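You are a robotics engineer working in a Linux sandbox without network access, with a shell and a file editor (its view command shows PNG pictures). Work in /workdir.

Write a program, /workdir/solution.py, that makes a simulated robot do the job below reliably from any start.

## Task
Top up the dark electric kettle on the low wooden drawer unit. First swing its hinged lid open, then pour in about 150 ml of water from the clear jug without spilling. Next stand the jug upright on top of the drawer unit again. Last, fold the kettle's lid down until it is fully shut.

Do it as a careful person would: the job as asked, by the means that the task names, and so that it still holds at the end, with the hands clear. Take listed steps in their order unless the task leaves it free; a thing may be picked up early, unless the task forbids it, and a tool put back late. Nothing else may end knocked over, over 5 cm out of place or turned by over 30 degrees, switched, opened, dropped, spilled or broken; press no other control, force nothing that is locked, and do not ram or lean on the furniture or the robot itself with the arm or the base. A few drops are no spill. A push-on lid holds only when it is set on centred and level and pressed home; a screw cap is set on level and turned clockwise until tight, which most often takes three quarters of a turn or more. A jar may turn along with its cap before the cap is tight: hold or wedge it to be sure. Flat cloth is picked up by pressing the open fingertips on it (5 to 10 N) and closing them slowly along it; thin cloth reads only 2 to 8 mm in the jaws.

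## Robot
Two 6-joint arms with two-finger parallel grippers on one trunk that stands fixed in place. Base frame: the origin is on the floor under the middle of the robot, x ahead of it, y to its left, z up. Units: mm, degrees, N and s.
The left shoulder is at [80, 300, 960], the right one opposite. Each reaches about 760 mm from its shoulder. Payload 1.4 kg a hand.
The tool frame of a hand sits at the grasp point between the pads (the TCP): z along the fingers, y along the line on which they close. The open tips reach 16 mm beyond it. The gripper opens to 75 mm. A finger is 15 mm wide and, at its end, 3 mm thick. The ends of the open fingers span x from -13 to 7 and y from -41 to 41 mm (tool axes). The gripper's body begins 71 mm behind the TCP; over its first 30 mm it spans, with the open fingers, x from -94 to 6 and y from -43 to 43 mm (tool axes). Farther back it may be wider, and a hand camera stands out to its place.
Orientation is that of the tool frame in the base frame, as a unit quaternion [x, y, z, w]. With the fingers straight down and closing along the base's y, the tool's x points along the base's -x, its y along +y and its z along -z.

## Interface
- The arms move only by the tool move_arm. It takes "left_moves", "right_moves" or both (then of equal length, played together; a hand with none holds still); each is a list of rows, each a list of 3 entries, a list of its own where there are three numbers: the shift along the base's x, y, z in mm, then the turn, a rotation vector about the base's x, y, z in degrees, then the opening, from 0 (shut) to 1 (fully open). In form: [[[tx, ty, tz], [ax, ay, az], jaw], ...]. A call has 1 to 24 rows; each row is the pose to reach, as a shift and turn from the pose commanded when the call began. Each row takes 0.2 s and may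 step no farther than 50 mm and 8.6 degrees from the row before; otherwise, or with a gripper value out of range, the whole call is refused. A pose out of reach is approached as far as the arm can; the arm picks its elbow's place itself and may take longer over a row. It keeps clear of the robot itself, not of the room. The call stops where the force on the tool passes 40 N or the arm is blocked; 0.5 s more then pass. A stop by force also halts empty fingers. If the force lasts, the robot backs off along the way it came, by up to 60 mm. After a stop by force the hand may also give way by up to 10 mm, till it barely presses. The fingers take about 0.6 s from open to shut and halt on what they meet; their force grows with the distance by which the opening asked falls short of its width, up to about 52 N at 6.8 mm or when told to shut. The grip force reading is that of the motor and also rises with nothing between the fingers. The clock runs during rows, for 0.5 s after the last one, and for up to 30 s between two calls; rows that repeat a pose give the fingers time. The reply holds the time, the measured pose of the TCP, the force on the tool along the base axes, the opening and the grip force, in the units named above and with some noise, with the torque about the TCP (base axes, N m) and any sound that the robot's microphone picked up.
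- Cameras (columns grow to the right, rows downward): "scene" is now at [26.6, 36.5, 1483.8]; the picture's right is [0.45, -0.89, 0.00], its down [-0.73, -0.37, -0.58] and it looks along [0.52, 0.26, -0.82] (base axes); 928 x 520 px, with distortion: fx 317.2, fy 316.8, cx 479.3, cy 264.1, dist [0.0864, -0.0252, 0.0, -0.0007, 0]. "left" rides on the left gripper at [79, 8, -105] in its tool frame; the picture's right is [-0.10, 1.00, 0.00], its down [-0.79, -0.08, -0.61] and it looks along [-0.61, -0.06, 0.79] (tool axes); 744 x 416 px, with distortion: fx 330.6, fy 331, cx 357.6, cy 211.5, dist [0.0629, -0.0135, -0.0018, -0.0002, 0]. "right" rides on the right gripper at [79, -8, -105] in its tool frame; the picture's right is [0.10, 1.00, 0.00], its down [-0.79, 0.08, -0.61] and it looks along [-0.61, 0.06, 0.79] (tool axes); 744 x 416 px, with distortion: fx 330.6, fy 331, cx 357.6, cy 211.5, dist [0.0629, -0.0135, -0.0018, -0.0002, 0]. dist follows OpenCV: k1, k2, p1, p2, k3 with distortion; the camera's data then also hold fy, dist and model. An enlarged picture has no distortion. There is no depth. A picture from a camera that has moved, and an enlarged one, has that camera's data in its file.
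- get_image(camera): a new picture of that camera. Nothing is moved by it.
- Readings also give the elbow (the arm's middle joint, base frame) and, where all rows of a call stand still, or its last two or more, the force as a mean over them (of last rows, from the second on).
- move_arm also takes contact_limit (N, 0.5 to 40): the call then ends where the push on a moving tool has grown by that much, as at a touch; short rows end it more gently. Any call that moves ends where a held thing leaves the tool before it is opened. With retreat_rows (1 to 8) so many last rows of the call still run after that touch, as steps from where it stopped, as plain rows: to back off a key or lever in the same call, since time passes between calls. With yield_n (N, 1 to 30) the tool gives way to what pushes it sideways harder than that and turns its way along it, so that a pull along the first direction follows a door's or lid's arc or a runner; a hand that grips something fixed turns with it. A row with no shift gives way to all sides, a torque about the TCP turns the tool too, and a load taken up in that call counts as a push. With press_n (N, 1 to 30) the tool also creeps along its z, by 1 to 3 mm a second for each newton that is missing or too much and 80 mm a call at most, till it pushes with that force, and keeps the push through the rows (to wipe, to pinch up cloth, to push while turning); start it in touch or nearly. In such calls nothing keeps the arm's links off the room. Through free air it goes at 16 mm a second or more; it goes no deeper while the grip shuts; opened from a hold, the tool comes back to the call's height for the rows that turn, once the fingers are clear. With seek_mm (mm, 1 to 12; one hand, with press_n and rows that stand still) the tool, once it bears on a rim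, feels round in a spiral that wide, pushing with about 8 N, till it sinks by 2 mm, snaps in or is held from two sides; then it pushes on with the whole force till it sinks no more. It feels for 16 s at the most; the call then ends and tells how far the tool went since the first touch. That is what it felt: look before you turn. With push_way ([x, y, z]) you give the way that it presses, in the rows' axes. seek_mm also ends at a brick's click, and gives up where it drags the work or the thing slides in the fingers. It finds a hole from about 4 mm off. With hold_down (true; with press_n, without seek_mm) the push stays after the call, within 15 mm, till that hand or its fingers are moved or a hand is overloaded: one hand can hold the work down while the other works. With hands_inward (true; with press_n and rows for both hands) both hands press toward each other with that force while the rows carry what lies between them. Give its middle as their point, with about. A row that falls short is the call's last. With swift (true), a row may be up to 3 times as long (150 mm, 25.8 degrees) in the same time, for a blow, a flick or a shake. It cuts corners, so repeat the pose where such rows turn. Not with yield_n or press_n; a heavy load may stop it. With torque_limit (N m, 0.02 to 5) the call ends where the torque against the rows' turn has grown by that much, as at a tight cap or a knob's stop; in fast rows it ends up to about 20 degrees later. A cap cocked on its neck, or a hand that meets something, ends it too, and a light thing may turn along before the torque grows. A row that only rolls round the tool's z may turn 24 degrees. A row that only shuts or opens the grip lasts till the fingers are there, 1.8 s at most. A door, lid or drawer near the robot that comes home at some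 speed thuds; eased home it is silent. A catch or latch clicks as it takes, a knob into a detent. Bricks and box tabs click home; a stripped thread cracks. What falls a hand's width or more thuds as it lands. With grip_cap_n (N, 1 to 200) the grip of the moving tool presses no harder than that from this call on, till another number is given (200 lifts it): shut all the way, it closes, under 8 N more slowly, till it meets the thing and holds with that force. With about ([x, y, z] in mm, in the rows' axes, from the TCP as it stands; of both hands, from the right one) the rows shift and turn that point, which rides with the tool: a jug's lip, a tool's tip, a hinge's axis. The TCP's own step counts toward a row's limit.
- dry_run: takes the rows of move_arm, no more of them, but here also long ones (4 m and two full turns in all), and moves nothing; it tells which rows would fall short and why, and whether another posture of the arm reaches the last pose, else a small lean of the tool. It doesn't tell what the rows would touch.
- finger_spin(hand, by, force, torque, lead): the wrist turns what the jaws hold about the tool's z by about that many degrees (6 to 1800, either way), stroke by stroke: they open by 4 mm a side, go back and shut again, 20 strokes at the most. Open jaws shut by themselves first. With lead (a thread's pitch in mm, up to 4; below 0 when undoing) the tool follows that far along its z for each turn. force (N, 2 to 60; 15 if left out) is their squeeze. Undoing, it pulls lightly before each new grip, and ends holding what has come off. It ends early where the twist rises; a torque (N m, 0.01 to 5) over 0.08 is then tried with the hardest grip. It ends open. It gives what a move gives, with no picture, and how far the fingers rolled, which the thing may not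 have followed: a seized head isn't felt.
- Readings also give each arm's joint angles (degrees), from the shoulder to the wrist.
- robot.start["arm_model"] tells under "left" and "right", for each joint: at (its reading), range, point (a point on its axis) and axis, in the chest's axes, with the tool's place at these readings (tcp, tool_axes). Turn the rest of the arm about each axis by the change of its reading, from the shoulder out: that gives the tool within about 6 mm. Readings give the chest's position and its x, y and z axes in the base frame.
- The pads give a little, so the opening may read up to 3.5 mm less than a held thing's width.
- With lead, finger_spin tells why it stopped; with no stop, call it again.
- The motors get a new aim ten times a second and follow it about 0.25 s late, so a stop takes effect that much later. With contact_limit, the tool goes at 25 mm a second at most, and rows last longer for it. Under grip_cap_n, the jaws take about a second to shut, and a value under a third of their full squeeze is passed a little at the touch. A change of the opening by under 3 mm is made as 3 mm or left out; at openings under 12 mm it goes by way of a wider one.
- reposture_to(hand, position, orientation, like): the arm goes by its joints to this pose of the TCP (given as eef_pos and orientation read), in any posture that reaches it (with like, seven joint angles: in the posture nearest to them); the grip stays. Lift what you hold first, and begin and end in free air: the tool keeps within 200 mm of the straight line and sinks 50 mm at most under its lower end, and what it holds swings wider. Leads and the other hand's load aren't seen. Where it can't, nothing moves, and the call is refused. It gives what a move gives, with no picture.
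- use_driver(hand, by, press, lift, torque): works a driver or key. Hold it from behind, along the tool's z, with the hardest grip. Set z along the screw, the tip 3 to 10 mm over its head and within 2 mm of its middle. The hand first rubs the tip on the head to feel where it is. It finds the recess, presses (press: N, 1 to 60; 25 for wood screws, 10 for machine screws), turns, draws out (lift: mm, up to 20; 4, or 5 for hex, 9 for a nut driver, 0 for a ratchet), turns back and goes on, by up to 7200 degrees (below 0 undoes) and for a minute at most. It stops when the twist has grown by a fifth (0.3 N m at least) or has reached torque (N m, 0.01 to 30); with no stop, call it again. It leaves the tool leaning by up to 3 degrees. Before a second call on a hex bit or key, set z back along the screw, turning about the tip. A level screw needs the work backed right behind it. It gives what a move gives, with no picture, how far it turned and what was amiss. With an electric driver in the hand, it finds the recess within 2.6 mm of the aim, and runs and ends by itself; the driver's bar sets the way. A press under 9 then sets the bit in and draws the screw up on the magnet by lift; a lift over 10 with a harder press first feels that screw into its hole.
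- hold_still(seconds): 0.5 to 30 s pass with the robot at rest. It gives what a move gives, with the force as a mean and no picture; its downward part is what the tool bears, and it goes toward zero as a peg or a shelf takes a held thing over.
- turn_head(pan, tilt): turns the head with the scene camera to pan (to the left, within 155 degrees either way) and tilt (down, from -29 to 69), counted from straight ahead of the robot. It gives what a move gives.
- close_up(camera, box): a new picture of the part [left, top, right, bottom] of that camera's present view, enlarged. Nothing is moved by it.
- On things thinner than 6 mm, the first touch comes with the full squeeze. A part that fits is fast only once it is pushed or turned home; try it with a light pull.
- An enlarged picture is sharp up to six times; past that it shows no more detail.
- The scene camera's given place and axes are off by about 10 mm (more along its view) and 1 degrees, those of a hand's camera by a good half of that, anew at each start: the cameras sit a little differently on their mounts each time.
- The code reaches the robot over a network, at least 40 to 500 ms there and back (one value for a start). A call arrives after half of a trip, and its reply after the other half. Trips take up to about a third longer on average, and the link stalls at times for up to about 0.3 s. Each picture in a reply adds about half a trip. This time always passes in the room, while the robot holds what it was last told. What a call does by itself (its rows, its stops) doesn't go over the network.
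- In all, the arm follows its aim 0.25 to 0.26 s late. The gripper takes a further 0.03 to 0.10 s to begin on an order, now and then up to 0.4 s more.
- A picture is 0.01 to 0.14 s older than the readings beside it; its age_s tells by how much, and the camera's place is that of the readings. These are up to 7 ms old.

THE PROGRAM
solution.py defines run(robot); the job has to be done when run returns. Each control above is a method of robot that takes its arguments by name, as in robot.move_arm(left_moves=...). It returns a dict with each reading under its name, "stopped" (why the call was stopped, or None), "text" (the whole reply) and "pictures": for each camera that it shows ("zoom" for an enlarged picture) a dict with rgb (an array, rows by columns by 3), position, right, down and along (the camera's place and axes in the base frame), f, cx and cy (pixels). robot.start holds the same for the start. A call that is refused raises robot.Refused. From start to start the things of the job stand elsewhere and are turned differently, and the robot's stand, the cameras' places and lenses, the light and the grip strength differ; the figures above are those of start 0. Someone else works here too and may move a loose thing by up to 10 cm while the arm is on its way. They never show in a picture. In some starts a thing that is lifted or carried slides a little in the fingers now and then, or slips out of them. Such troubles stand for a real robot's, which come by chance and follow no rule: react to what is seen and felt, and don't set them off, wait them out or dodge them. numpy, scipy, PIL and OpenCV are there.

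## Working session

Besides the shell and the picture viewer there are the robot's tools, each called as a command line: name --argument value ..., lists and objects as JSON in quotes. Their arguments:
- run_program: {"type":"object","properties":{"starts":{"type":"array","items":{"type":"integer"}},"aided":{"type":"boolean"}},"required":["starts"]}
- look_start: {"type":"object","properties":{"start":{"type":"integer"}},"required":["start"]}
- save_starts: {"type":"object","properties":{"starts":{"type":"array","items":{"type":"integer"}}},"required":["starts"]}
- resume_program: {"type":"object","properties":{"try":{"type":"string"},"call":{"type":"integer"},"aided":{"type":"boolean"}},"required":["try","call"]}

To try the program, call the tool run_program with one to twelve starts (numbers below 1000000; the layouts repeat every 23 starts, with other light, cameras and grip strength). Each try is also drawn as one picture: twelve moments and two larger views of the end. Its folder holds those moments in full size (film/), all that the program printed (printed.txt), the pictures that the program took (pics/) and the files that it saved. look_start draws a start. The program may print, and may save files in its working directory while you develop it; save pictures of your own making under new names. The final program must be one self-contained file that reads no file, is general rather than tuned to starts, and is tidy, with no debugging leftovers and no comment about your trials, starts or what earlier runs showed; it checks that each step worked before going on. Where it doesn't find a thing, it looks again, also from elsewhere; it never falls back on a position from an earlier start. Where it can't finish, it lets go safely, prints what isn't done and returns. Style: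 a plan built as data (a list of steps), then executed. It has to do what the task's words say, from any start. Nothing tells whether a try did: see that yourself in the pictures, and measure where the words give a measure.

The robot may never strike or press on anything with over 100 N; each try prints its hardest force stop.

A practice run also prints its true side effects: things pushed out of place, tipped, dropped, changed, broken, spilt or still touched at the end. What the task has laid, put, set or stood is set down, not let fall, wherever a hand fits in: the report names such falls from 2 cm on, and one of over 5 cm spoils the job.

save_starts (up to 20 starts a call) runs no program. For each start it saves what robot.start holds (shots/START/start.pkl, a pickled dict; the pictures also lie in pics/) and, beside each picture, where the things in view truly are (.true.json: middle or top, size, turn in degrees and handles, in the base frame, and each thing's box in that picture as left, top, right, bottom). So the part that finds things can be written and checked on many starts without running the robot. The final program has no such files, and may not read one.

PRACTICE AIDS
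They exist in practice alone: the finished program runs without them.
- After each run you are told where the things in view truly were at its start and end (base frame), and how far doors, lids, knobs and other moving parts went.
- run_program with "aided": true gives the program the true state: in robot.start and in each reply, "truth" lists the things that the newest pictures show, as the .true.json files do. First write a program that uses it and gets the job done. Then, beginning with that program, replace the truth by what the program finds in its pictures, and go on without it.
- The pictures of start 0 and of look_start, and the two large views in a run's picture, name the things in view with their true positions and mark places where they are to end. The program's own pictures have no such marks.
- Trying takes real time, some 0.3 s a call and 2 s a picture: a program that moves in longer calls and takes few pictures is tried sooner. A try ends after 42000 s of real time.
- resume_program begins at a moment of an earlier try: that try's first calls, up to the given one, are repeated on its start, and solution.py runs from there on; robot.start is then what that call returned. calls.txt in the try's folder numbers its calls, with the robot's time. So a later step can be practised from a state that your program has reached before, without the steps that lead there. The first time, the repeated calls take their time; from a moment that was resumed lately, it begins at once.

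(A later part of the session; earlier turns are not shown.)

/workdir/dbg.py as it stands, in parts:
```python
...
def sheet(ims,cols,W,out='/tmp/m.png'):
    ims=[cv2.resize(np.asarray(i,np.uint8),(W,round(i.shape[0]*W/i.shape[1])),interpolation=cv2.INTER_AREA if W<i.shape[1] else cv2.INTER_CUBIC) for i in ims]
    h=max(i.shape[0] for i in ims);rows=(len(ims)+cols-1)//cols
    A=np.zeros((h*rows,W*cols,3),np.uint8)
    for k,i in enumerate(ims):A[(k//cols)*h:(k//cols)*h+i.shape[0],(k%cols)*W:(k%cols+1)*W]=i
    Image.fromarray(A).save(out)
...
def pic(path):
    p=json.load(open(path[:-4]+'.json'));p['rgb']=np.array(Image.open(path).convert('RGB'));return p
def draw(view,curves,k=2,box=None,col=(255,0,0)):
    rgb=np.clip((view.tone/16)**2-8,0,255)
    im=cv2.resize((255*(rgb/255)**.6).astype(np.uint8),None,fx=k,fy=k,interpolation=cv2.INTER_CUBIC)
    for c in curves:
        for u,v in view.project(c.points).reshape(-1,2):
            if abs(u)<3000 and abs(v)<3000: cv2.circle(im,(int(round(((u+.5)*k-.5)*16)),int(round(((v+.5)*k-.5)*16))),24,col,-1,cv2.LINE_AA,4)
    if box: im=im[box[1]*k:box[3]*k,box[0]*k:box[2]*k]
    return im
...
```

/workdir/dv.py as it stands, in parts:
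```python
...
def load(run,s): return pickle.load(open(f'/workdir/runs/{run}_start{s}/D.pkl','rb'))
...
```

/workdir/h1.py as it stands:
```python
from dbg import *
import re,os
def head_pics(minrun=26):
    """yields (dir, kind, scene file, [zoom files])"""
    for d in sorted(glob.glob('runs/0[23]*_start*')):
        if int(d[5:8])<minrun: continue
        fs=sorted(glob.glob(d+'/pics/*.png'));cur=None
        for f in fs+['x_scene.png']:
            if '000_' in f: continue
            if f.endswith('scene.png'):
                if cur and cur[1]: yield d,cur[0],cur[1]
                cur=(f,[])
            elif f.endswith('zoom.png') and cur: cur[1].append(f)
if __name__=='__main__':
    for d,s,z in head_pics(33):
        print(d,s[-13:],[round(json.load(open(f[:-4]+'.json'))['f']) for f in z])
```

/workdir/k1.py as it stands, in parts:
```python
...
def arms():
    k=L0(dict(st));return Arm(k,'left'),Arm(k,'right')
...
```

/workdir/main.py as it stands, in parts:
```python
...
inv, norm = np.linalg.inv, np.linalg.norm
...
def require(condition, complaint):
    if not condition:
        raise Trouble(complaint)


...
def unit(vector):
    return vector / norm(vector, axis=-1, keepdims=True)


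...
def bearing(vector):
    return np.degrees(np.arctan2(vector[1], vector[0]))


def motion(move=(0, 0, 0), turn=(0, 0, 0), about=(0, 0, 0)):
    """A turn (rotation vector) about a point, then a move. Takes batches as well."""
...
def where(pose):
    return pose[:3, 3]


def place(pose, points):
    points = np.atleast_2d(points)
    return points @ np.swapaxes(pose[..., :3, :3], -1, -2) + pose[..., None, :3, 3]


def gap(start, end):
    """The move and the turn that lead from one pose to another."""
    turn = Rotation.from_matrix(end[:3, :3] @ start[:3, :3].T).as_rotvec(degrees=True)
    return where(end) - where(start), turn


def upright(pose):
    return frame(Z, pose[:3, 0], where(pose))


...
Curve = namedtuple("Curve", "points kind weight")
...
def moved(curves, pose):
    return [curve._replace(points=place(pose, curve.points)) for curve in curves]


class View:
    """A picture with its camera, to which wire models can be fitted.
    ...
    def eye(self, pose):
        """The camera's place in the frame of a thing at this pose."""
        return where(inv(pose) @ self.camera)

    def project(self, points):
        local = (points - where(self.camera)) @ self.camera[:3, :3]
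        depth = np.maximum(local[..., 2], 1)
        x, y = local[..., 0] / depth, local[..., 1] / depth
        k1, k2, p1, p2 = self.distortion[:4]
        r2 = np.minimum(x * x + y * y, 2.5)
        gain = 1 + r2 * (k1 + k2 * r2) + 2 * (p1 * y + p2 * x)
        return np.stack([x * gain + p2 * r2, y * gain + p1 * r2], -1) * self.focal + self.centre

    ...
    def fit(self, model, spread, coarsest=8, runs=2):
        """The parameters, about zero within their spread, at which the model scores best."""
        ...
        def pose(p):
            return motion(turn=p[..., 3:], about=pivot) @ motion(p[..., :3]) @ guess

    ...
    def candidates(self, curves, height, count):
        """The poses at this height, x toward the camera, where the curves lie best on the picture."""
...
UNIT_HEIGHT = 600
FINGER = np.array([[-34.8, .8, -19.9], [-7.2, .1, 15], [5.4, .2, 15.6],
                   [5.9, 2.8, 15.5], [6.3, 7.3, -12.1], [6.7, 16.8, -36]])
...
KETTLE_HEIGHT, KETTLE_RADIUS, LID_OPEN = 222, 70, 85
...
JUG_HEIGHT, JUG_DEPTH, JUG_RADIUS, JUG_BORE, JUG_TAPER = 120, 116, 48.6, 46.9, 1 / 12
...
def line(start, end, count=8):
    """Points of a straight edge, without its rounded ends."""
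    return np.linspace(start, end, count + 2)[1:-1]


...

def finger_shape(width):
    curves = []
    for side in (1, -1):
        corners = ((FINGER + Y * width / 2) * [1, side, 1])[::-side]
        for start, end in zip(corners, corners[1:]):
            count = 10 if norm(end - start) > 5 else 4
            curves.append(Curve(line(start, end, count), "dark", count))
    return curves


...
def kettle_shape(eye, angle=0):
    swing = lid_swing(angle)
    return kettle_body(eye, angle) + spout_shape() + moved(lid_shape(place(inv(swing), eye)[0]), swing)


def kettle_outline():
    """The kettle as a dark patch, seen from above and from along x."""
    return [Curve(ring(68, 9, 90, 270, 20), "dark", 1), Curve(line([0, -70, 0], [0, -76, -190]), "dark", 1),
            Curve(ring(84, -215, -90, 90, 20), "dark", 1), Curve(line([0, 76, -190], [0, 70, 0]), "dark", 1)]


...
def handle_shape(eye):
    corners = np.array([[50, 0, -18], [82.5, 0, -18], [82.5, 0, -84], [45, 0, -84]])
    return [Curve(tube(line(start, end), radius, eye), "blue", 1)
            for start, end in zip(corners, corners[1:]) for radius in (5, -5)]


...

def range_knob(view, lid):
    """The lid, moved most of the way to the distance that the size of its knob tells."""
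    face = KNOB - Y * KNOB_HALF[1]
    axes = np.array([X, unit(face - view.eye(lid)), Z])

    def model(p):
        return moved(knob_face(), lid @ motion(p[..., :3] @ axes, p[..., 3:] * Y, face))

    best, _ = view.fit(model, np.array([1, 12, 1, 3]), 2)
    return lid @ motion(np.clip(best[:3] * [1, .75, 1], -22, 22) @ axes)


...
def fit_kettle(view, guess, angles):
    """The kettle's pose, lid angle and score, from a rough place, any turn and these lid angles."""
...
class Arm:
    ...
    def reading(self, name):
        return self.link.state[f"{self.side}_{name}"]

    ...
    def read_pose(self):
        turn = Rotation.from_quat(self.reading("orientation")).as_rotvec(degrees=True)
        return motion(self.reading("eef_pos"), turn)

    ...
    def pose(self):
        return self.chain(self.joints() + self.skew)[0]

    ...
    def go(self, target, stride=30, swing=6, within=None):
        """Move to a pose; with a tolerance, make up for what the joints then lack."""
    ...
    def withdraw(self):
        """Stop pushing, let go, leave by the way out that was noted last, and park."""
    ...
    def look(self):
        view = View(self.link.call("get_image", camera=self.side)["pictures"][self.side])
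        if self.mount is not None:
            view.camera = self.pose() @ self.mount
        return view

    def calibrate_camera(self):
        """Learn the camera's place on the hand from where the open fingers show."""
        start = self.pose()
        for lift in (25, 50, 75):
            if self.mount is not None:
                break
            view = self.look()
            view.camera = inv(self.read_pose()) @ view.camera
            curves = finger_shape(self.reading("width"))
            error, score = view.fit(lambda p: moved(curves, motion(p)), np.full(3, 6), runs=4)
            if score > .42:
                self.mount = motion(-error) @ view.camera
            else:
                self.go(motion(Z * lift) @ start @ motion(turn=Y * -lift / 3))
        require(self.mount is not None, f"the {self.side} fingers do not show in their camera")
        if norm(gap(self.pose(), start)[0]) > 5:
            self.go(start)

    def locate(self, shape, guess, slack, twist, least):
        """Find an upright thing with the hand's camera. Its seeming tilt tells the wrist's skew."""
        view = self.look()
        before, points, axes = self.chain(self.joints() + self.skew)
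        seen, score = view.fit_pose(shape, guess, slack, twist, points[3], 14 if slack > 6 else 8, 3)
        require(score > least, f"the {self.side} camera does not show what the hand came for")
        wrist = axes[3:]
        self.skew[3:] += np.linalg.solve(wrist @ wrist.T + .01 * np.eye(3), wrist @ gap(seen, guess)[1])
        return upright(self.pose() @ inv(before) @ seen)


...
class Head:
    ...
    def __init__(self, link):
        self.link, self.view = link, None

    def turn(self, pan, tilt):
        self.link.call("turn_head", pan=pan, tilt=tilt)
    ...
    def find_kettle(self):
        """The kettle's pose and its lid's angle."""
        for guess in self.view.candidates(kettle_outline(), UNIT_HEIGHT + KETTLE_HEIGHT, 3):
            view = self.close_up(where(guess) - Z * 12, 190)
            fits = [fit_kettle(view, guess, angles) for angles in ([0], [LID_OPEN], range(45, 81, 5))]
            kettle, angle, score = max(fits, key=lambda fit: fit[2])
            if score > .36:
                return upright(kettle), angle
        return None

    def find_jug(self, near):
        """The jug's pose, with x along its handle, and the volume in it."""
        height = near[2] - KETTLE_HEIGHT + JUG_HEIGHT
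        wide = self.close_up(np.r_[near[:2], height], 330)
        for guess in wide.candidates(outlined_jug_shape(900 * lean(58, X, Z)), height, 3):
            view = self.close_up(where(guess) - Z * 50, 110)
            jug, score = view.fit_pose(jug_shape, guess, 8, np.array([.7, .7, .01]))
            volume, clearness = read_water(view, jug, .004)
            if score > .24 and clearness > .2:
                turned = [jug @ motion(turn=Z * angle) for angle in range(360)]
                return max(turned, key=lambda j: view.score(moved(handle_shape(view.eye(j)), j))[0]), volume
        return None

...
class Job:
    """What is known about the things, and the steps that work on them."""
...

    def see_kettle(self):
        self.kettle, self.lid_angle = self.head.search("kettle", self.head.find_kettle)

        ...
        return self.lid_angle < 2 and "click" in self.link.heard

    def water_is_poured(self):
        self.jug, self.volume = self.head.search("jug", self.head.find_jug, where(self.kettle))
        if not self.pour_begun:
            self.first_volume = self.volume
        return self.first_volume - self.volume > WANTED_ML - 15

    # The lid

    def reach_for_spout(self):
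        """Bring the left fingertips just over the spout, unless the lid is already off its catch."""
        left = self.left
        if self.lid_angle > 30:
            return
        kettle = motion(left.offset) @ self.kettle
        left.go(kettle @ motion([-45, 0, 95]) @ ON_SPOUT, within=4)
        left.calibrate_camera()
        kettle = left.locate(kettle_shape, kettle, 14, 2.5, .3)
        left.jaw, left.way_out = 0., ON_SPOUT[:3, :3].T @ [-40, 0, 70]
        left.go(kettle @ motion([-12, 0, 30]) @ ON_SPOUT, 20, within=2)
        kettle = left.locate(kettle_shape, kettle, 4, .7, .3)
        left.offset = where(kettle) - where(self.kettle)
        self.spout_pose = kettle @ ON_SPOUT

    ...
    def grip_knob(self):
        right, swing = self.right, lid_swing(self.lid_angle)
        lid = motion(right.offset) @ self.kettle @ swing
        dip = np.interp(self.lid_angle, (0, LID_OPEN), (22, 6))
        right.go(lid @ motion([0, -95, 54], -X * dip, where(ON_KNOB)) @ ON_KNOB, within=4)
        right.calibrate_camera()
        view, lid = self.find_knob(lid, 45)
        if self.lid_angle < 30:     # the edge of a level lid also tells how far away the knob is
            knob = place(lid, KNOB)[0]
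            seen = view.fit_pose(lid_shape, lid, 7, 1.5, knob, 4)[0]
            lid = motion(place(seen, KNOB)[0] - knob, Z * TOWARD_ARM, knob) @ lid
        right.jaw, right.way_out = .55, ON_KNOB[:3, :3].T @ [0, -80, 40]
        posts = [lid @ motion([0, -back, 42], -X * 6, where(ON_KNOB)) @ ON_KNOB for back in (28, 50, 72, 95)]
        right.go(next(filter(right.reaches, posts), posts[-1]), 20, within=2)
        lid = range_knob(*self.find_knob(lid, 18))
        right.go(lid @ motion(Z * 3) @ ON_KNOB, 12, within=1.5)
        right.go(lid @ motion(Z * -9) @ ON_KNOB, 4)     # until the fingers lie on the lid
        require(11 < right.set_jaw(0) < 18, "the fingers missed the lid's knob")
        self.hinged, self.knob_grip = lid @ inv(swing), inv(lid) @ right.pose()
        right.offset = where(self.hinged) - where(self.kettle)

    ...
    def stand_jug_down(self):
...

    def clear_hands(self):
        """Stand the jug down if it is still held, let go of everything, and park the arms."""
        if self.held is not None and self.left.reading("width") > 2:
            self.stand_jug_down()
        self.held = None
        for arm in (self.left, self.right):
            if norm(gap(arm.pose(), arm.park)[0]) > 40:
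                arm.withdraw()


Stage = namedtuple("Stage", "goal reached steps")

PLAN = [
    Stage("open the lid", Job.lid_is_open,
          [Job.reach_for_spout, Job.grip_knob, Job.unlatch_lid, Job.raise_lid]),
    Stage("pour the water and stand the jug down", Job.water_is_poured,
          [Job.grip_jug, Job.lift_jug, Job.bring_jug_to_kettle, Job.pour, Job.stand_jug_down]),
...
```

View /tmp/m.png

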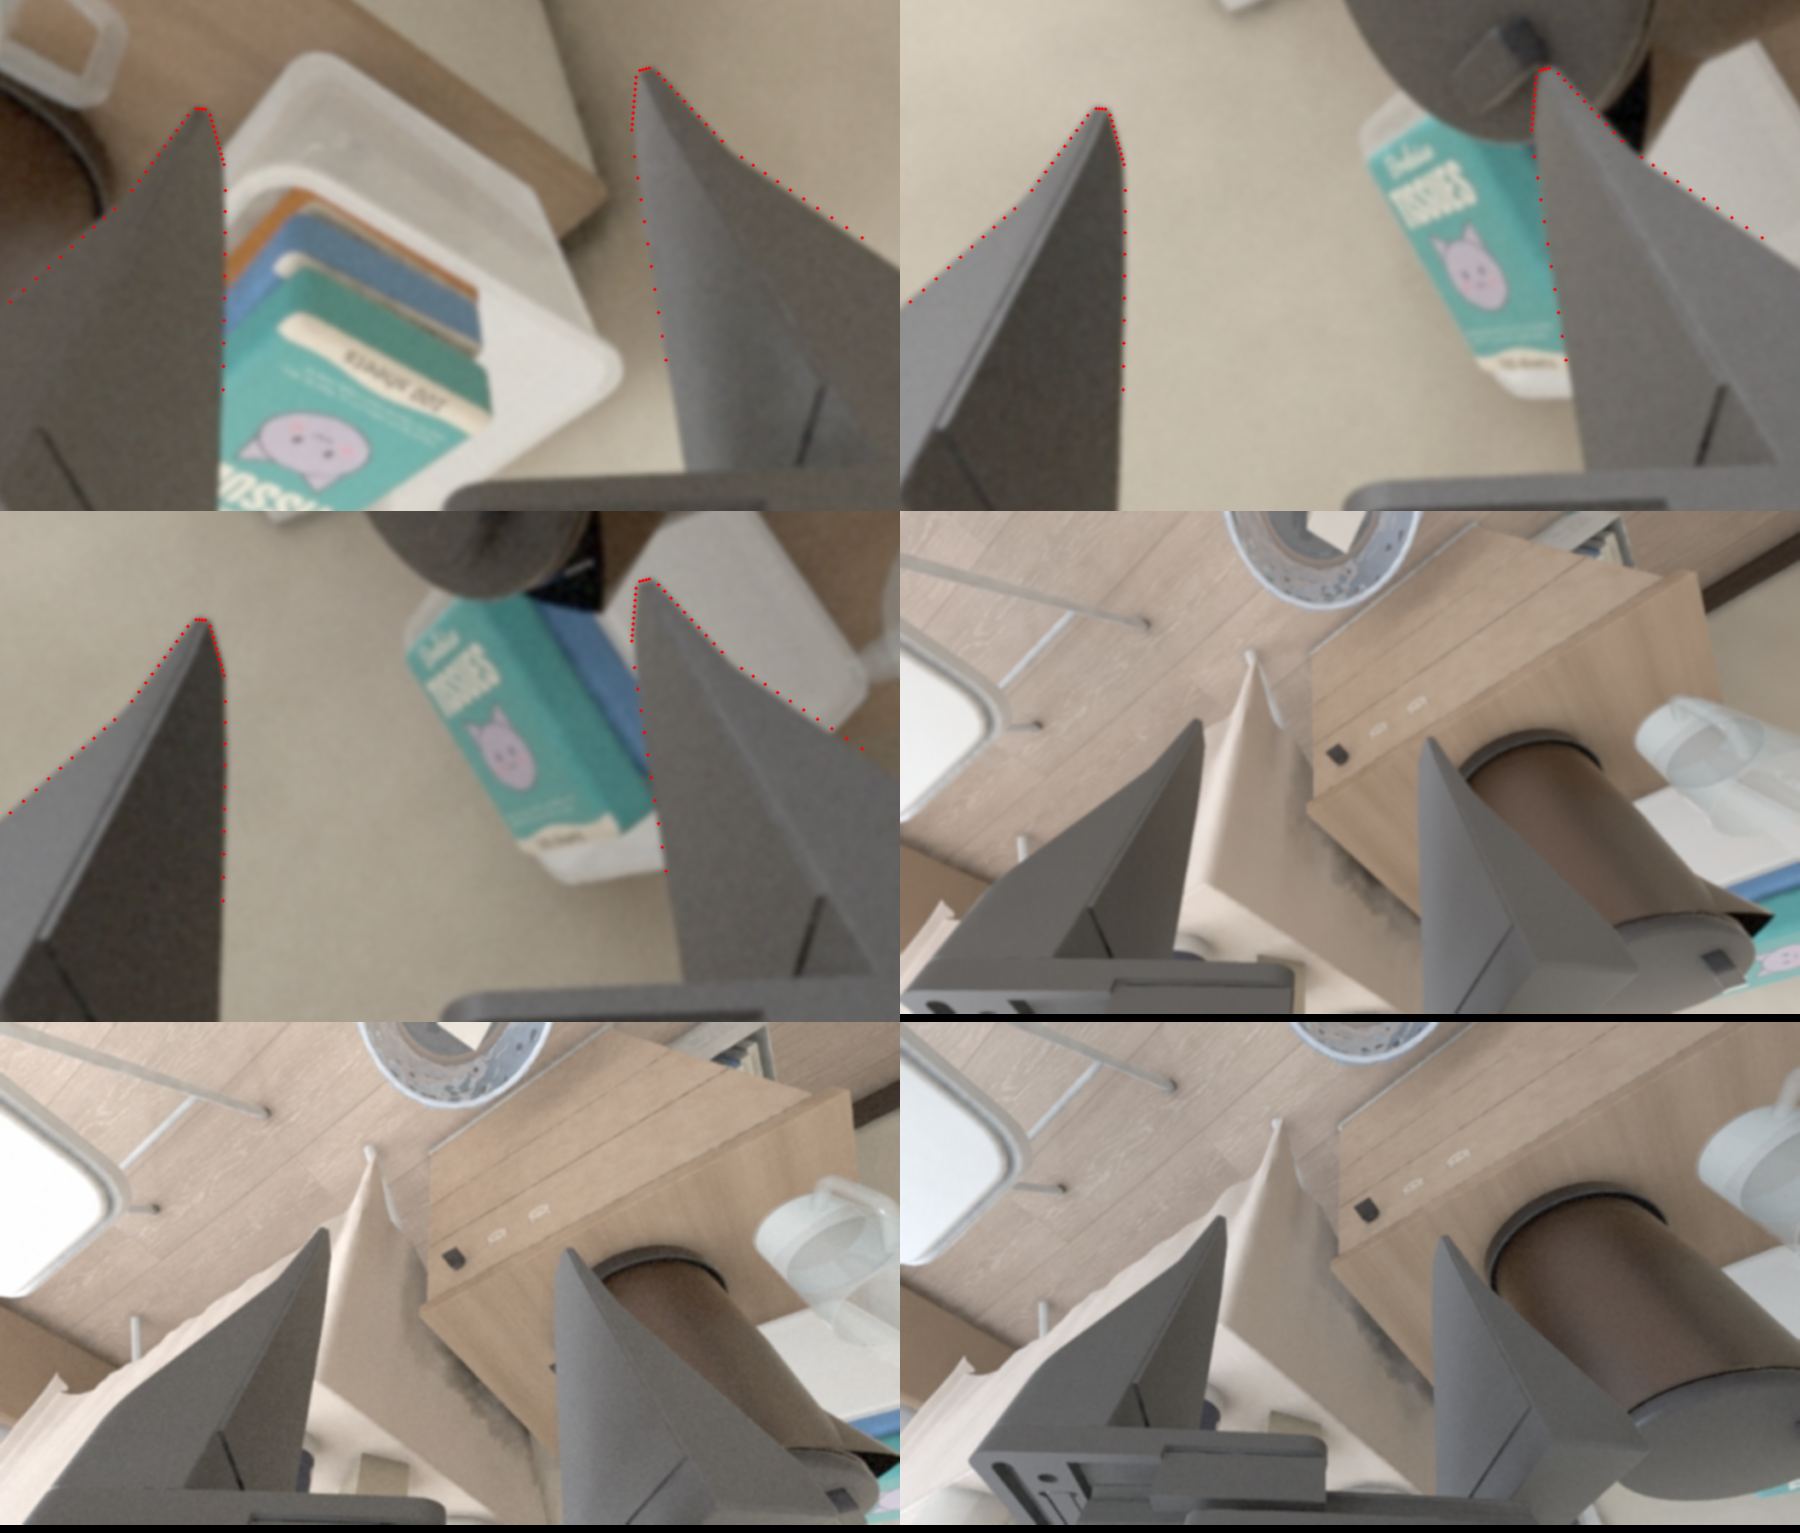

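```bash
cd /workdir; cat > p9.py <<'E'
from h1 import *
from multiprocessing import Pool
def one(a):
    d,s,z=a
    sv=View(pic(s));v=View(pic(z[0]));g=next(sv.candidates(kettle_outline(),822,3));o=[]
    ray=unit(where(g)-where(v.camera));t=time.time()
    for depth in (-50,-25,0,25,50):
        K,A,sc=fit_kettle(v,motion(ray*depth)@g,[0]);o.append((A,bearing(K[:3,0]),sc,where(K)))
    return d,s,o,time.time()-t
if __name__=='__main__':
    cv2.setNumThreads(1);W=[];seen=set()
    for d,s,z in head_pics(33):
        if d[14:] not in seen and 1000<json.load(open(z[0][:-4]+'.json'))['f']<1500: seen.add(d[14:]);W.append((d,s,z))
    for d,s,o,t in Pool(2).map(one,W):
        print(d[14:],*['%.0f y%.0f z%.0f %02.0f |'%(w[0],-w[1],w[3][2]-822,100*w[2]) for w in o],'%.1f'%t)
E
time python p9.py
```

```text
65 0 y39 z12 50 | 0 y39 z12 50 | -0 y37 z-1 50 | -0 y37 z-1 50 | -0 y37 z-1 50 | 5.2
66 0 y40 z5 50 | 0 y40 z-1 53 | 0 y40 z-1 52 | -0 y38 z-8 50 | -0 y38 z-9 50 | 5.1
70 0 y39 z16 50 | -0 y38 z8 49 | -0 y38 z8 49 | -0 y38 z8 49 | -0 y38 z8 49 | 5.3
76 -0 y37 z8 49 | -0 y37 z8 49 | -0 y37 z8 49 | 0 y37 z-3 37 | -0 y36 z5 44 | 5.3
88 0 y39 z-1 51 | 0 y39 z-1 51 | 0 y39 z-1 51 | 0 y39 z-1 51 | -0 y37 z-10 49 | 5.4
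89 0 y39 z-4 48 | 0 y39 z-4 48 | -0 y37 z-17 47 | -0 y37 z-17 47 | -0 y37 z-17 47 | 5.3
42 0 y39 z20 48 | 0 y39 z20 48 | -0 y36 z13 46 | -0 y36 z13 46 | 2 y-11 z-12 33 | 5.0
74 0 y40 z17 48 | 0 y40 z17 48 | -0 y37 z11 46 | -0 y37 z11 46 | -0 y37 z11 46 | 5.2
81 0 y39 z21 47 | 0 y40 z16 47 | -0 y38 z8 45 | -0 y38 z9 45 | -0 y38 z8 45 | 5.2
100 0 y39 z8 46 | 0 y40 z3 46 | 0 y40 z3 46 | -0 y38 z-4 45 | -0 y38 z-5 45 | 5.3
101 0 y39 z14 46 | 0 y39 z14 46 | 0 y39 z14 46 | 0 y39 z14 46 | -0 y38 z7 43 | 5.4
102 0 y39 z10 48 | 0 y39 z10 48 | 0 y39 z10 48 | -0 y36 z3 46 | 0 y37 z1 45 | 5.4
103 0 y39 z28 48 | -0 y37 z21 46 | -0 y37 z21 46 | -0 y37 z21 46 | 0 y36 z1 29 | 5.5
104 0 y39 z20 46 | -0 y38 z8 45 | -0 y38 z8 45 | -0 y38 z8 45 | -0 y38 z8 45 | 5.5
105 0 y40 z13 45 | 0 y41 z7 45 | -0 y39 z1 43 | -0 y39 z1 43 | -0 y38 z0 43 | 5.6
106 0 y38 z-5 47 | -0 y38 z-5 47 | 0 y38 z-11 47 | -0 y37 z-18 45 | -0 y37 z-18 46 | 5.4
107 0 y39 z4 46 | 0 y39 z-1 47 | 0 y39 z-1 46 | -0 y37 z-8 44 | -0 y37 z-8 44 | 5.3
108 -0 y39 z12 47 | 0 y39 z5 48 | 0 y39 z5 48 | -1 y35 z-2 45 | 0 y39 z5 48 | 5.4
109 0 y38 z31 50 | -0 y36 z25 48 | -0 y36 z25 48 | -0 y36 z25 48 | 2 y-10 z1 33 | 5.4
110 -0 y36 z5 49 | 0 y39 z-1 49 | 0 y39 z-1 49 | -1 y35 z-7 48 | -1 y35 z-7 48 | 5.7
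111 -2 y30 z13 21 | 0 y38 z-32 45 | 0 y38 z-32 45 | 0 y39 z-38 46 | -0 y36 z-46 44 | 5.6
134 0 y39 z25 46 | 0 y40 z19 47 | -0 y36 z12 45 | -0 y37 z12 45 | -0 y37 z12 45 | 5.3
41 0 y39 z28 48 | 0 y40 z23 49 | -0 y37 z16 46 | -0 y37 z16 46 | 1 y31 z-11 29 | 5.4
112 0 y39 z6 46 | 0 y39 z6 46 | 0 y39 z6 46 | 0 y37 z-8 45 | 0 y37 z-8 45 | 5.2
113 0 y40 z14 48 | 0 y40 z9 49 | -0 y38 z3 46 | -0 y38 z3 46 | -0 y38 z3 46 | 5.1
114 0 y39 z-0 47 | 0 y40 z-6 47 | 0 y40 z-6 47 | 0 y40 z-6 47 | -0 y38 z-13 44 | 5.5
115 0 y38 z21 48 | -0 y36 z9 46 | -0 y36 z9 46 | -0 y36 z9 46 | -0 y36 z9 46 | 5.3
116 0 y39 z15 50 | 0 y39 z15 50 | 0 y39 z15 50 | -0 y36 z8 49 | 1 y-9 z-22 29 | 5.3
117 0 y40 z14 49 | 0 y39 z8 49 | 0 y39 z8 49 | -0 y37 z1 47 | -0 y37 z1 47 | 5.2
118 0 y39 z5 48 | 0 y40 z-1 49 | 0 y40 z-1 49 | 0 y40 z-1 49 | -1 y35 z-8 47 | 5.1
119 0 y39 z19 47 | 0 y39 z13 48 | -0 y37 z7 46 | -0 y37 z7 46 | -0 y37 z7 45 | 5.1
120 -0 y38 z25 46 | -0 y38 z24 46 | -1 y34 z11 44 | -1 y35 z10 44 | -1 y35 z10 44 | 5.1
121 0 y38 z14 46 | 0 y38 z14 46 | -0 y37 z3 43 | -0 y37 z3 43 | -0 y37 z3 43 | 5.0
122 -0 y39 z33 51 | -1 y37 z21 49 | -0 y-8 z10 38 | -0 y-7 z10 39 | -0 y-8 z10 39 | 5.1
123 0 y39 z11 46 | 0 y39 z6 46 | -0 y38 z-1 45 | -0 y38 z-1 45 | -0 y38 z-1 45 | 5.0
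real	1m51.751s
user	3m12.804s
sys	0m0.613s
```

```bash
cd /workdir; cat > p10.py <<'E'
from h1 import *
from multiprocessing import Pool
def one(a):
    d,s,z=a
    sv=View(pic(s));v=View(pic(z[0]));g=next(sv.candidates(kettle_outline(),822,3));o=[]
    ray=unit(where(g)-where(v.camera))
    for ang in ([0],[85]):
      for depth in (-36,-12,12):
        K,A,sc=fit_kettle(v,motion(ray*depth)@g,ang);o.append((A,bearing(K[:3,0]),sc,where(K)))
    return d,s,o
if __name__=='__main__':
    cv2.setNumThreads(1)
    W=[(d,s,z) for d,s,z in head_pics(39) if 1000<json.load(open(z[0][:-4]+'.json'))['f']<1500]
    R=Pool(2).map(one,W);last=None;pickle.dump(R,open('/tmp/p10.pkl','wb'))
    for d,s,o in R:
        if d!=last: print('\n'+d[14:],end=' ');last=d
        w=max(o,key=lambda w:w[2])
        print('%.0f y%.0f z%.0f %02.0f |'%(w[0],-w[1],w[3][2]-822,100*w[2]),end=' ')
E
time python p10.py; cat > p11.py <<'E'
from dbg import *
ims=[]
for n in (122,112):
    d=f'runs/039_start{n}/pics/'
    sv=View(pic(d+'002_scene.png'));v=View(pic(d+'003_zoom.png'));g=next(sv.candidates(kettle_outline(),822,3));ray=unit(where(g)-where(v.camera))
    K,A,sc=fit_kettle(v,motion(ray*-50)@g,[0])
    ims+=[draw(v,moved(kettle_shape(v.eye(K),A),K),3,(340,140,600,520)),draw(v,[],3,(340,140,600,520))]
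sheet(ims,4,480)
E
python p11.py
```

```text
112 0 y39 z6 46 | 85 y42 z-13 54 | 85 y42 z-9 53 | 85 y41 z-11 49 | 0 y41 z1 47 | 
113 0 y40 z15 48 | 85 y40 z-5 53 | 85 y40 z-8 51 | 85 y40 z-5 48 | 0 y40 z10 49 | 
114 0 y40 z-6 47 | 85 y41 z-18 50 | 85 y41 z-20 50 | 85 y41 z-19 48 | 0 y40 z-6 48 | 
115 0 y38 z21 48 | 82 y38 z6 48 | 85 y39 z-3 46 | 83 y39 z4 50 | -0 y37 z21 47 | 
116 0 y39 z15 50 | 85 y40 z2 50 | 82 y41 z3 54 | 82 y41 z3 49 | 82 y40 z4 43 | 0 y40 z16 46 | 
117 0 y39 z8 49 | 83 y40 z-5 55 | 83 y40 z-6 55 | 83 y40 z-5 53 | 0 y39 z12 47 | 
118 0 y40 z-1 49 | 85 y43 z-15 54 | 85 y43 z-15 51 | 85 y43 z-15 49 | 0 y42 z-0 49 | 
119 0 y39 z14 48 | 85 y42 z4 49 | 84 y42 z-1 47 | 84 y42 z-2 47 | 0 y40 z14 46 | 
120 -0 y38 z24 46 | 84 y36 z2 50 | 84 y36 z2 51 | 84 y36 z2 50 | -0 y34 z24 45 | 
121 0 y38 z14 46 | 85 y39 z-9 39 | 85 y40 z1 45 | 85 y41 z-2 41 | 0 y40 z9 44 | 
122 -1 y38 z21 49 | -0 y38 z21 49 | -0 y37 z21 48 | -1 y37 z21 48 | -0 y38 z21 48 | -1 y37 z21 48 | -0 y38 z21 48 | 
123 0 y39 z6 46 | 85 y40 z-7 50 | 83 y39 z-6 52 | 83 y40 z-6 50 | 0 y38 z11 47 | 
real	3m8.061s
user	5m57.952s
sys	0m0.873s
```

View /tmp/m.png

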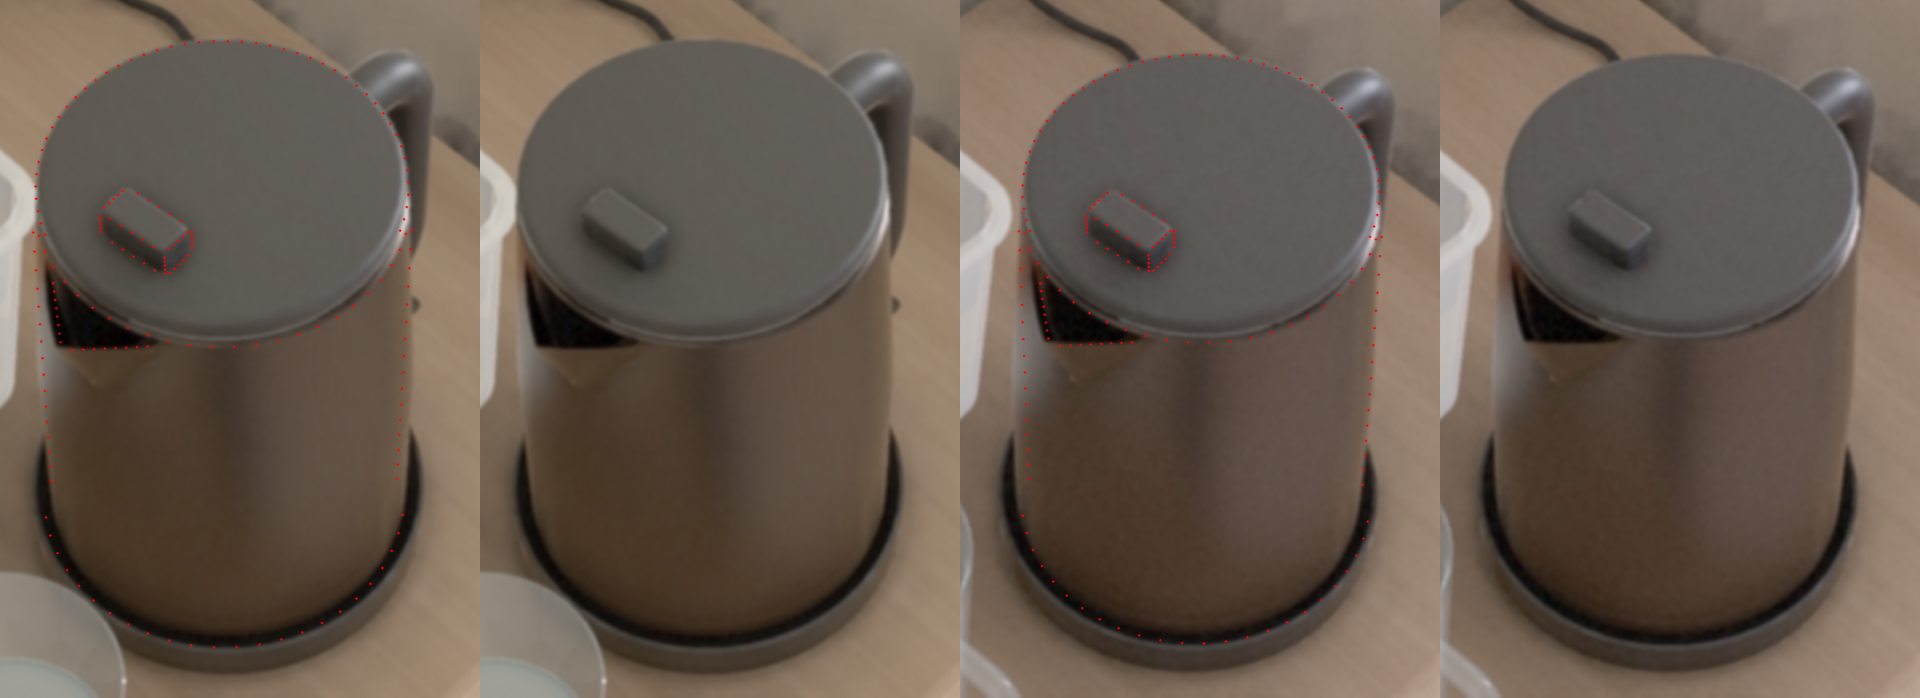

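```bash
cd /workdir; cat > p12.py <<'E'
from h1 import *
R=pickle.load(open('/tmp/p10.pkl','rb'));last=None
for d,s,o in R:
    n=int(d[14:]);c=np.array(json.load(open(s[:-4]+'.json'))['position'])
    true=np.array([603,-17,822] if n%23 in(1,19,20) else [568,19,822] if n%23 in (7,17) else [533,-17,822])
    w=max(o,key=lambda w:w[2]);p=w[3];q=p+(p-c)*(822-p[2])/(p-c)[2]
    if d!=last: print('\n'+d[14:],'raw',(p-true).round(),end=' lev ');last=d
    print((q-true)[:2],end=' ')
E
python p12.py; echo; for d in runs/038_*; do grep '<< grip_knob' $d/log.txt | head -1 | sed 's/.*offL/offL/; s/|.*//'; done;  grep -h 'fit outlined_jug' runs/038_*/log.txt | awk 'NR%2==1'
```

```text
112 raw [-4. 10.  6.] lev [ 0.8 10.1] [ 0.6 11.7] [-0.1 12. ] [ 0.8 11.8] [ 1.9 10.1] 
113 raw [-5.  0. 15.] lev [ 6.1 -0.2] [ 5.5 -0.1] [ 3.6 -2.3] [ 5.7 -0.5] [ 7.6 -0.7] 
114 raw [-7. -1. -6.] lev [-11.6  -0.5] [-14.    1.5] [-13.4   1.2] [-13.4   1.1] [-12.8  -0.4] 
115 raw [-11.  22.  21.] lev [ 4.6 22.2] [ 4.9 22.7] [ 3.1 21.9] [ 5.  23.4] [ 5.7 22.5] 
116 raw [ 6. -3. 15.] lev [19.2 -3.8] [17.7 -1.4] [17.7 -1.8] [18.2 -1.7] [18.1 -1.6] [18.7 -3.8] 
117 raw [7. 6. 8.] lev [13.   6.3] [12.2  6. ] [12.2  6. ] [12.4  6.1] [13.9  5.4] 
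118 raw [-9.  2. -1.] lev [-10.3   1.9] [-11.3   3.4] [-11.2   3.8] [-11.1   3.2] [-9.8  2.4] 
119 raw [ -3. -11.  14.] lev [  7.6 -11.6] [ 6.4 -8.8] [ 7.8 -9.3] [ 7.9 -9. ] [  8.1 -11.1] 
120 raw [ 3.  3. 24.] lev [22.1  2.8] [22.3  4.2] [22.2  4.3] [22.2  4.2] [23.2  3. ] 
121 raw [-7. 17. 14.] lev [ 4.2 16.8] [ 6.3 18.1] [ 3.4 19.4] [ 2.7 19.6] [ 4.8 17.4] 
122 raw [ 21. -11.  21.] lev [ 40.1 -11. ] [ 40.1 -11. ] [ 39.6 -11.1] [ 39.6 -11.1] [ 39.5 -11. ] [ 39.6 -11.1] [ 39.5 -11. ] 
123 raw [-5.  5.  6.] lev [-0.8  5.3] [-2.7  5.9] [-1.1  5. ] [-0.8  5.6] [0.6 5.2] 
offL 18.6 16.4 -25.3 offR -12.0 -4.7 -23.2 skew -0.1 2.5 -0.8 
offL -10.5 12.0 8.0 offR 5.0 -0.1 -10.8 skew 4.0 3.1 1.6 
offL 11.8 -6.7 31.0 offR 5.9 -1.3 27.6 skew -2.9 0.9 0.4 
offL 11.0 10.6 -14.5 offR -3.7 7.5 -15.5 skew -2.4 2.3 1.3 
offL 0.5 -1.3 -14.0 offR 16.1 -10.0 -35.3 skew 3.1 2.6 1.1 
offL 17.2 7.2 -14.5 offR 1.6 2.4 -17.2 skew -2.6 2.2 1.8 
offL 15.4 -19.6 -2.4 offR 2.5 -17.2 -5.6 skew -2.7 1.9 1.6 
offL -4.5 18.8 -8.8 offR -10.8 15.8 -0.4 skew 1.6 3.6 3.3 
offL -2.9 6.3 -9.3 offR -20.6 10.0 12.5 skew -1.2 1.9 0.7 
offL -11.4 -9.7 11.5 offR -14.9 -8.9 23.7 skew 3.6 1.1 2.0 
   fit outlined_jug_shape sc 0.33 move -0.4 1.9 -8.0 turn 0.3 -2.0 -0.0
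   fit outlined_jug_shape sc 0.38 move 0.3 -0.5 -8.6 turn 1.5 -2.3 0.0
   fit outlined_jug_shape sc 0.40 move -6.4 4.2 5.3 turn 1.3 -1.9 -0.0
   fit outlined_jug_shape sc 0.35 move -1.5 1.8 -5.8 turn 0.9 -1.7 0.0
   fit outlined_jug_shape sc 0.35 move -5.0 -0.8 -4.9 turn -0.2 -0.0 0.0
   fit outlined_jug_shape sc 0.39 move 2.3 1.6 -10.6 turn 1.0 -1.8 0.0
   fit outlined_jug_shape sc 0.42 move 1.7 2.4 -6.9 turn 2.1 -2.5 0.0
   fit outlined_jug_shape sc 0.40 move -9.2 -4.0 -5.3 turn 0.2 1.0 0.0
   fit outlined_jug_shape sc 0.39 move -1.1 2.3 -7.9 turn -0.3 -1.0 0.0
   fit outlined_jug_shape sc 0.37 move 1.7 -1.0 -8.9 turn 1.0 -1.4 0.0
   fit outlined_jug_shape sc 0.41 move -0.3 -1.9 -5.2 turn 0.3 -0.9 0.0
   fit outlined_jug_shape sc 0.28 move -0.3 2.2 -4.7 turn 0.6 -1.8 0.0
```

```bash
cd /workdir; python - <<'E'
s=open('main.py').read()
def rep(a,b):
    global s
    assert s.count(a)==1,(s.count(a),a)
    s=s.replace(a,b)
rep('''def finger_shape(width):
    curves = []
    for side in (1, -1):
        corners = ((FINGER + Y * width / 2) * [1, side, 1])[::-side]
        for start, end in zip(corners, corners[1:]):
            count = 10 if norm(end - start) > 5 else 4
            curves.append(Curve(line(start, end, count), "dark", count))
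    return curves
''','''def finger_shape(width, side):
    curves, corners = [], ((FINGER + Y * width / 2) * [1, side, 1])[::-side]
    for start, end in zip(corners, corners[1:]):
        count = 10 if norm(end - start) > 5 else 4
        curves.append(Curve(line(start, end, count), "dark", count))
    return curves
''')
rep('''def range_knob(view, lid):''','''def fit_fingers(view, width):
    """How the open fingers seem displaced in the tool frame, and how clearly the fainter one shows."""
    tips, fingers = Z * 16, [finger_shape(width, side) for side in (1, -1)]

    def error(p):
        return motion(p[..., :3], p[..., 3:] * view.ray(tips), tips)

    best, _ = view.fit(lambda p: moved(sum(fingers, []), error(p)), np.array([6, 6, 6, .8]), runs=4)
    return error(best), min(view.score(moved(finger, error(best)))[0] for finger in fingers)


def range_knob(view, lid):''')
rep('''    def project(self, points):''','''    def ray(self, point):
        return unit(point - where(self.camera))

    def at_height(self, pose, height):
        """The pose, stood upright and slid along the line of sight to this height."""
        ray = self.ray(where(pose))
        return motion(ray * (height - where(pose)[2]) / ray[2]) @ upright(pose)

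    def project(self, points):''')
a=s.index('    def calibrate_camera(self):');b=s.index('    def locate(self')
s=s[:a]+'''    def calibrate_camera(self):
        """Learn the camera's place on the hand from the open fingers, against a light background."""
        spot, lightest = where(self.park), 0
        for outward in (35, 0, 70, -35):
            self.go(motion(turn=Z * outward * np.sign(spot[1]), about=spot) @ self.park)
            view = self.look()
            view.camera = inv(self.read_pose()) @ view.camera
            view.tone = lightest = np.maximum(view.tone, lightest)
            error, clearness = fit_fingers(view, self.reading("width"))
            if clearness > .5:
                break
        require(clearness > .3, f"the {self.side} fingers do not show in their camera")
        self.mount = inv(error) @ view.camera

'''+s[b:]
rep('''        self.link, self.view = link, None
''','''        self.link, self.view = link, None
        self.top = UNIT_HEIGHT      # how high the drawer unit seems, by the kettle's size
''')
rep('''            fits = [fit_kettle(view, guess, angles) for angles in ([0], [LID_OPEN], range(45, 81, 5))]
            kettle, angle, score = max(fits, key=lambda fit: fit[2])
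            if score > .36:
                return upright(kettle), angle
''','''            fits = [fit_kettle(view, motion(view.ray(where(guess)) * depth) @ guess, angles)
                    for depth in (-35, 5) for angles in ([0], [LID_OPEN], range(45, 81, 5))]
            kettle, angle, score = max(fits, key=lambda fit: fit[2])
            if score > .36:
                self.top = where(kettle)[2] - KETTLE_HEIGHT
                return view.at_height(kettle, UNIT_HEIGHT + KETTLE_HEIGHT), angle
''')
rep('''        height = near[2] - KETTLE_HEIGHT + JUG_HEIGHT
''','''        height = self.top + JUG_HEIGHT
''')
rep('''                return max(turned, key=lambda j: view.score(moved(handle_shape(view.eye(j)), j))[0]), volume
''','''                jug = max(turned, key=lambda pose: view.score(moved(handle_shape(view.eye(pose)), pose))[0])
                return view.at_height(jug, UNIT_HEIGHT + JUG_HEIGHT), volume
''')
rep('''        left.calibrate_camera()
        kettle = left.locate(''','''        kettle = left.locate(''')
rep('''        right.calibrate_camera()
''','')
rep('''        left.calibrate_camera()
''','')
rep('''    def see_kettle(self):''','''    def cameras_are_known(self):
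        return all(arm.mount is not None for arm in self.link.arms)

    def see_kettle(self):''')
rep('''    # The lid

''','''    # The hands

    def calibrate_cameras(self):
        for arm in self.link.arms:
            if arm.mount is None:
                arm.calibrate_camera()
                arm.withdraw()

    def clear_hands(self):
        """Stand the jug down if it is still held, let go of everything, and park the arms."""
        if self.held is not None and self.left.reading("width") > 2:
            self.stand_jug_down()
        self.held = None
        for arm in self.link.arms:
            if norm(gap(arm.pose(), arm.park)[0]) > 40:
                arm.withdraw()

    # The lid

''')
a=s.rindex('\n    def clear_hands(self):');b=s.index('\n\nStage = namedtuple')
s=s[:a]+s[b:]
rep('''PLAN = [
''','''PLAN = [
    Stage("calibrate the hands' cameras", Job.cameras_are_known,
          [Job.calibrate_cameras]),
''')
open('main.py','w').write(s)
E
diff cand039.py main.py | tail -40; python -c "import main"
cat > probe.py <<'E'

def run(robot):
    import pickle
    job=Job(robot)
    for arm in job.link.arms:
        spot=where(arm.park);lightest=0
        for outward in (35,0,70,-35):
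            arm.go(motion(turn=Z*outward*np.sign(spot[1]),about=spot)@arm.park)
            view=arm.look();view.camera=inv(arm.read_pose())@view.camera
            e1,c1=fit_fingers(view,arm.reading('width'));view.maps={}
            view.tone=lightest=np.maximum(view.tone,lightest)
            e,c=fit_fingers(view,arm.reading('width'))
            print(arm.side[0],outward,'%.2f %.2f'%(c1,c),place(e,Z*16)[0].round(1),round(norm(gap(np.eye(4),e)[1]),1))
        arm.withdraw()
    job.see_kettle();job.water_is_poured();print(where(job.kettle).round(),where(job.jug).round(),round(job.volume))
E
cat main.py probe.py > solution.py
```

```text
>     def cameras_are_known(self):
>         return all(arm.mount is not None for arm in self.link.arms)
> 
758a779,795
>     # The hands
> 
>     def calibrate_cameras(self):
>         for arm in self.link.arms:
>             if arm.mount is None:
>                 arm.calibrate_camera()
>                 arm.withdraw()
> 
>     def clear_hands(self):
>         """Stand the jug down if it is still held, let go of everything, and park the arms."""
>         if self.held is not None and self.left.reading("width") > 2:
>             self.stand_jug_down()
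>         self.held = None
>         for arm in self.link.arms:
>             if norm(gap(arm.pose(), arm.park)[0]) > 40:
>                 arm.withdraw()
> 
768d804
<         left.calibrate_camera()
789d824
<         right.calibrate_camera()
905d939
<         left.calibrate_camera()
994,1002d1027
<     def clear_hands(self):
<         """Stand the jug down if it is still held, let go of everything, and park the arms."""
<         if self.held is not None and self.left.reading("width") > 2:
<             self.stand_jug_down()
<         self.held = None
<         for arm in (self.left, self.right):
<             if norm(gap(arm.pose(), arm.park)[0]) > 40:
<                 arm.withdraw()
< 
1006a1032,1033
>     Stage("calibrate the hands' cameras", Job.cameras_are_known,
>           [Job.calibrate_cameras]),
```

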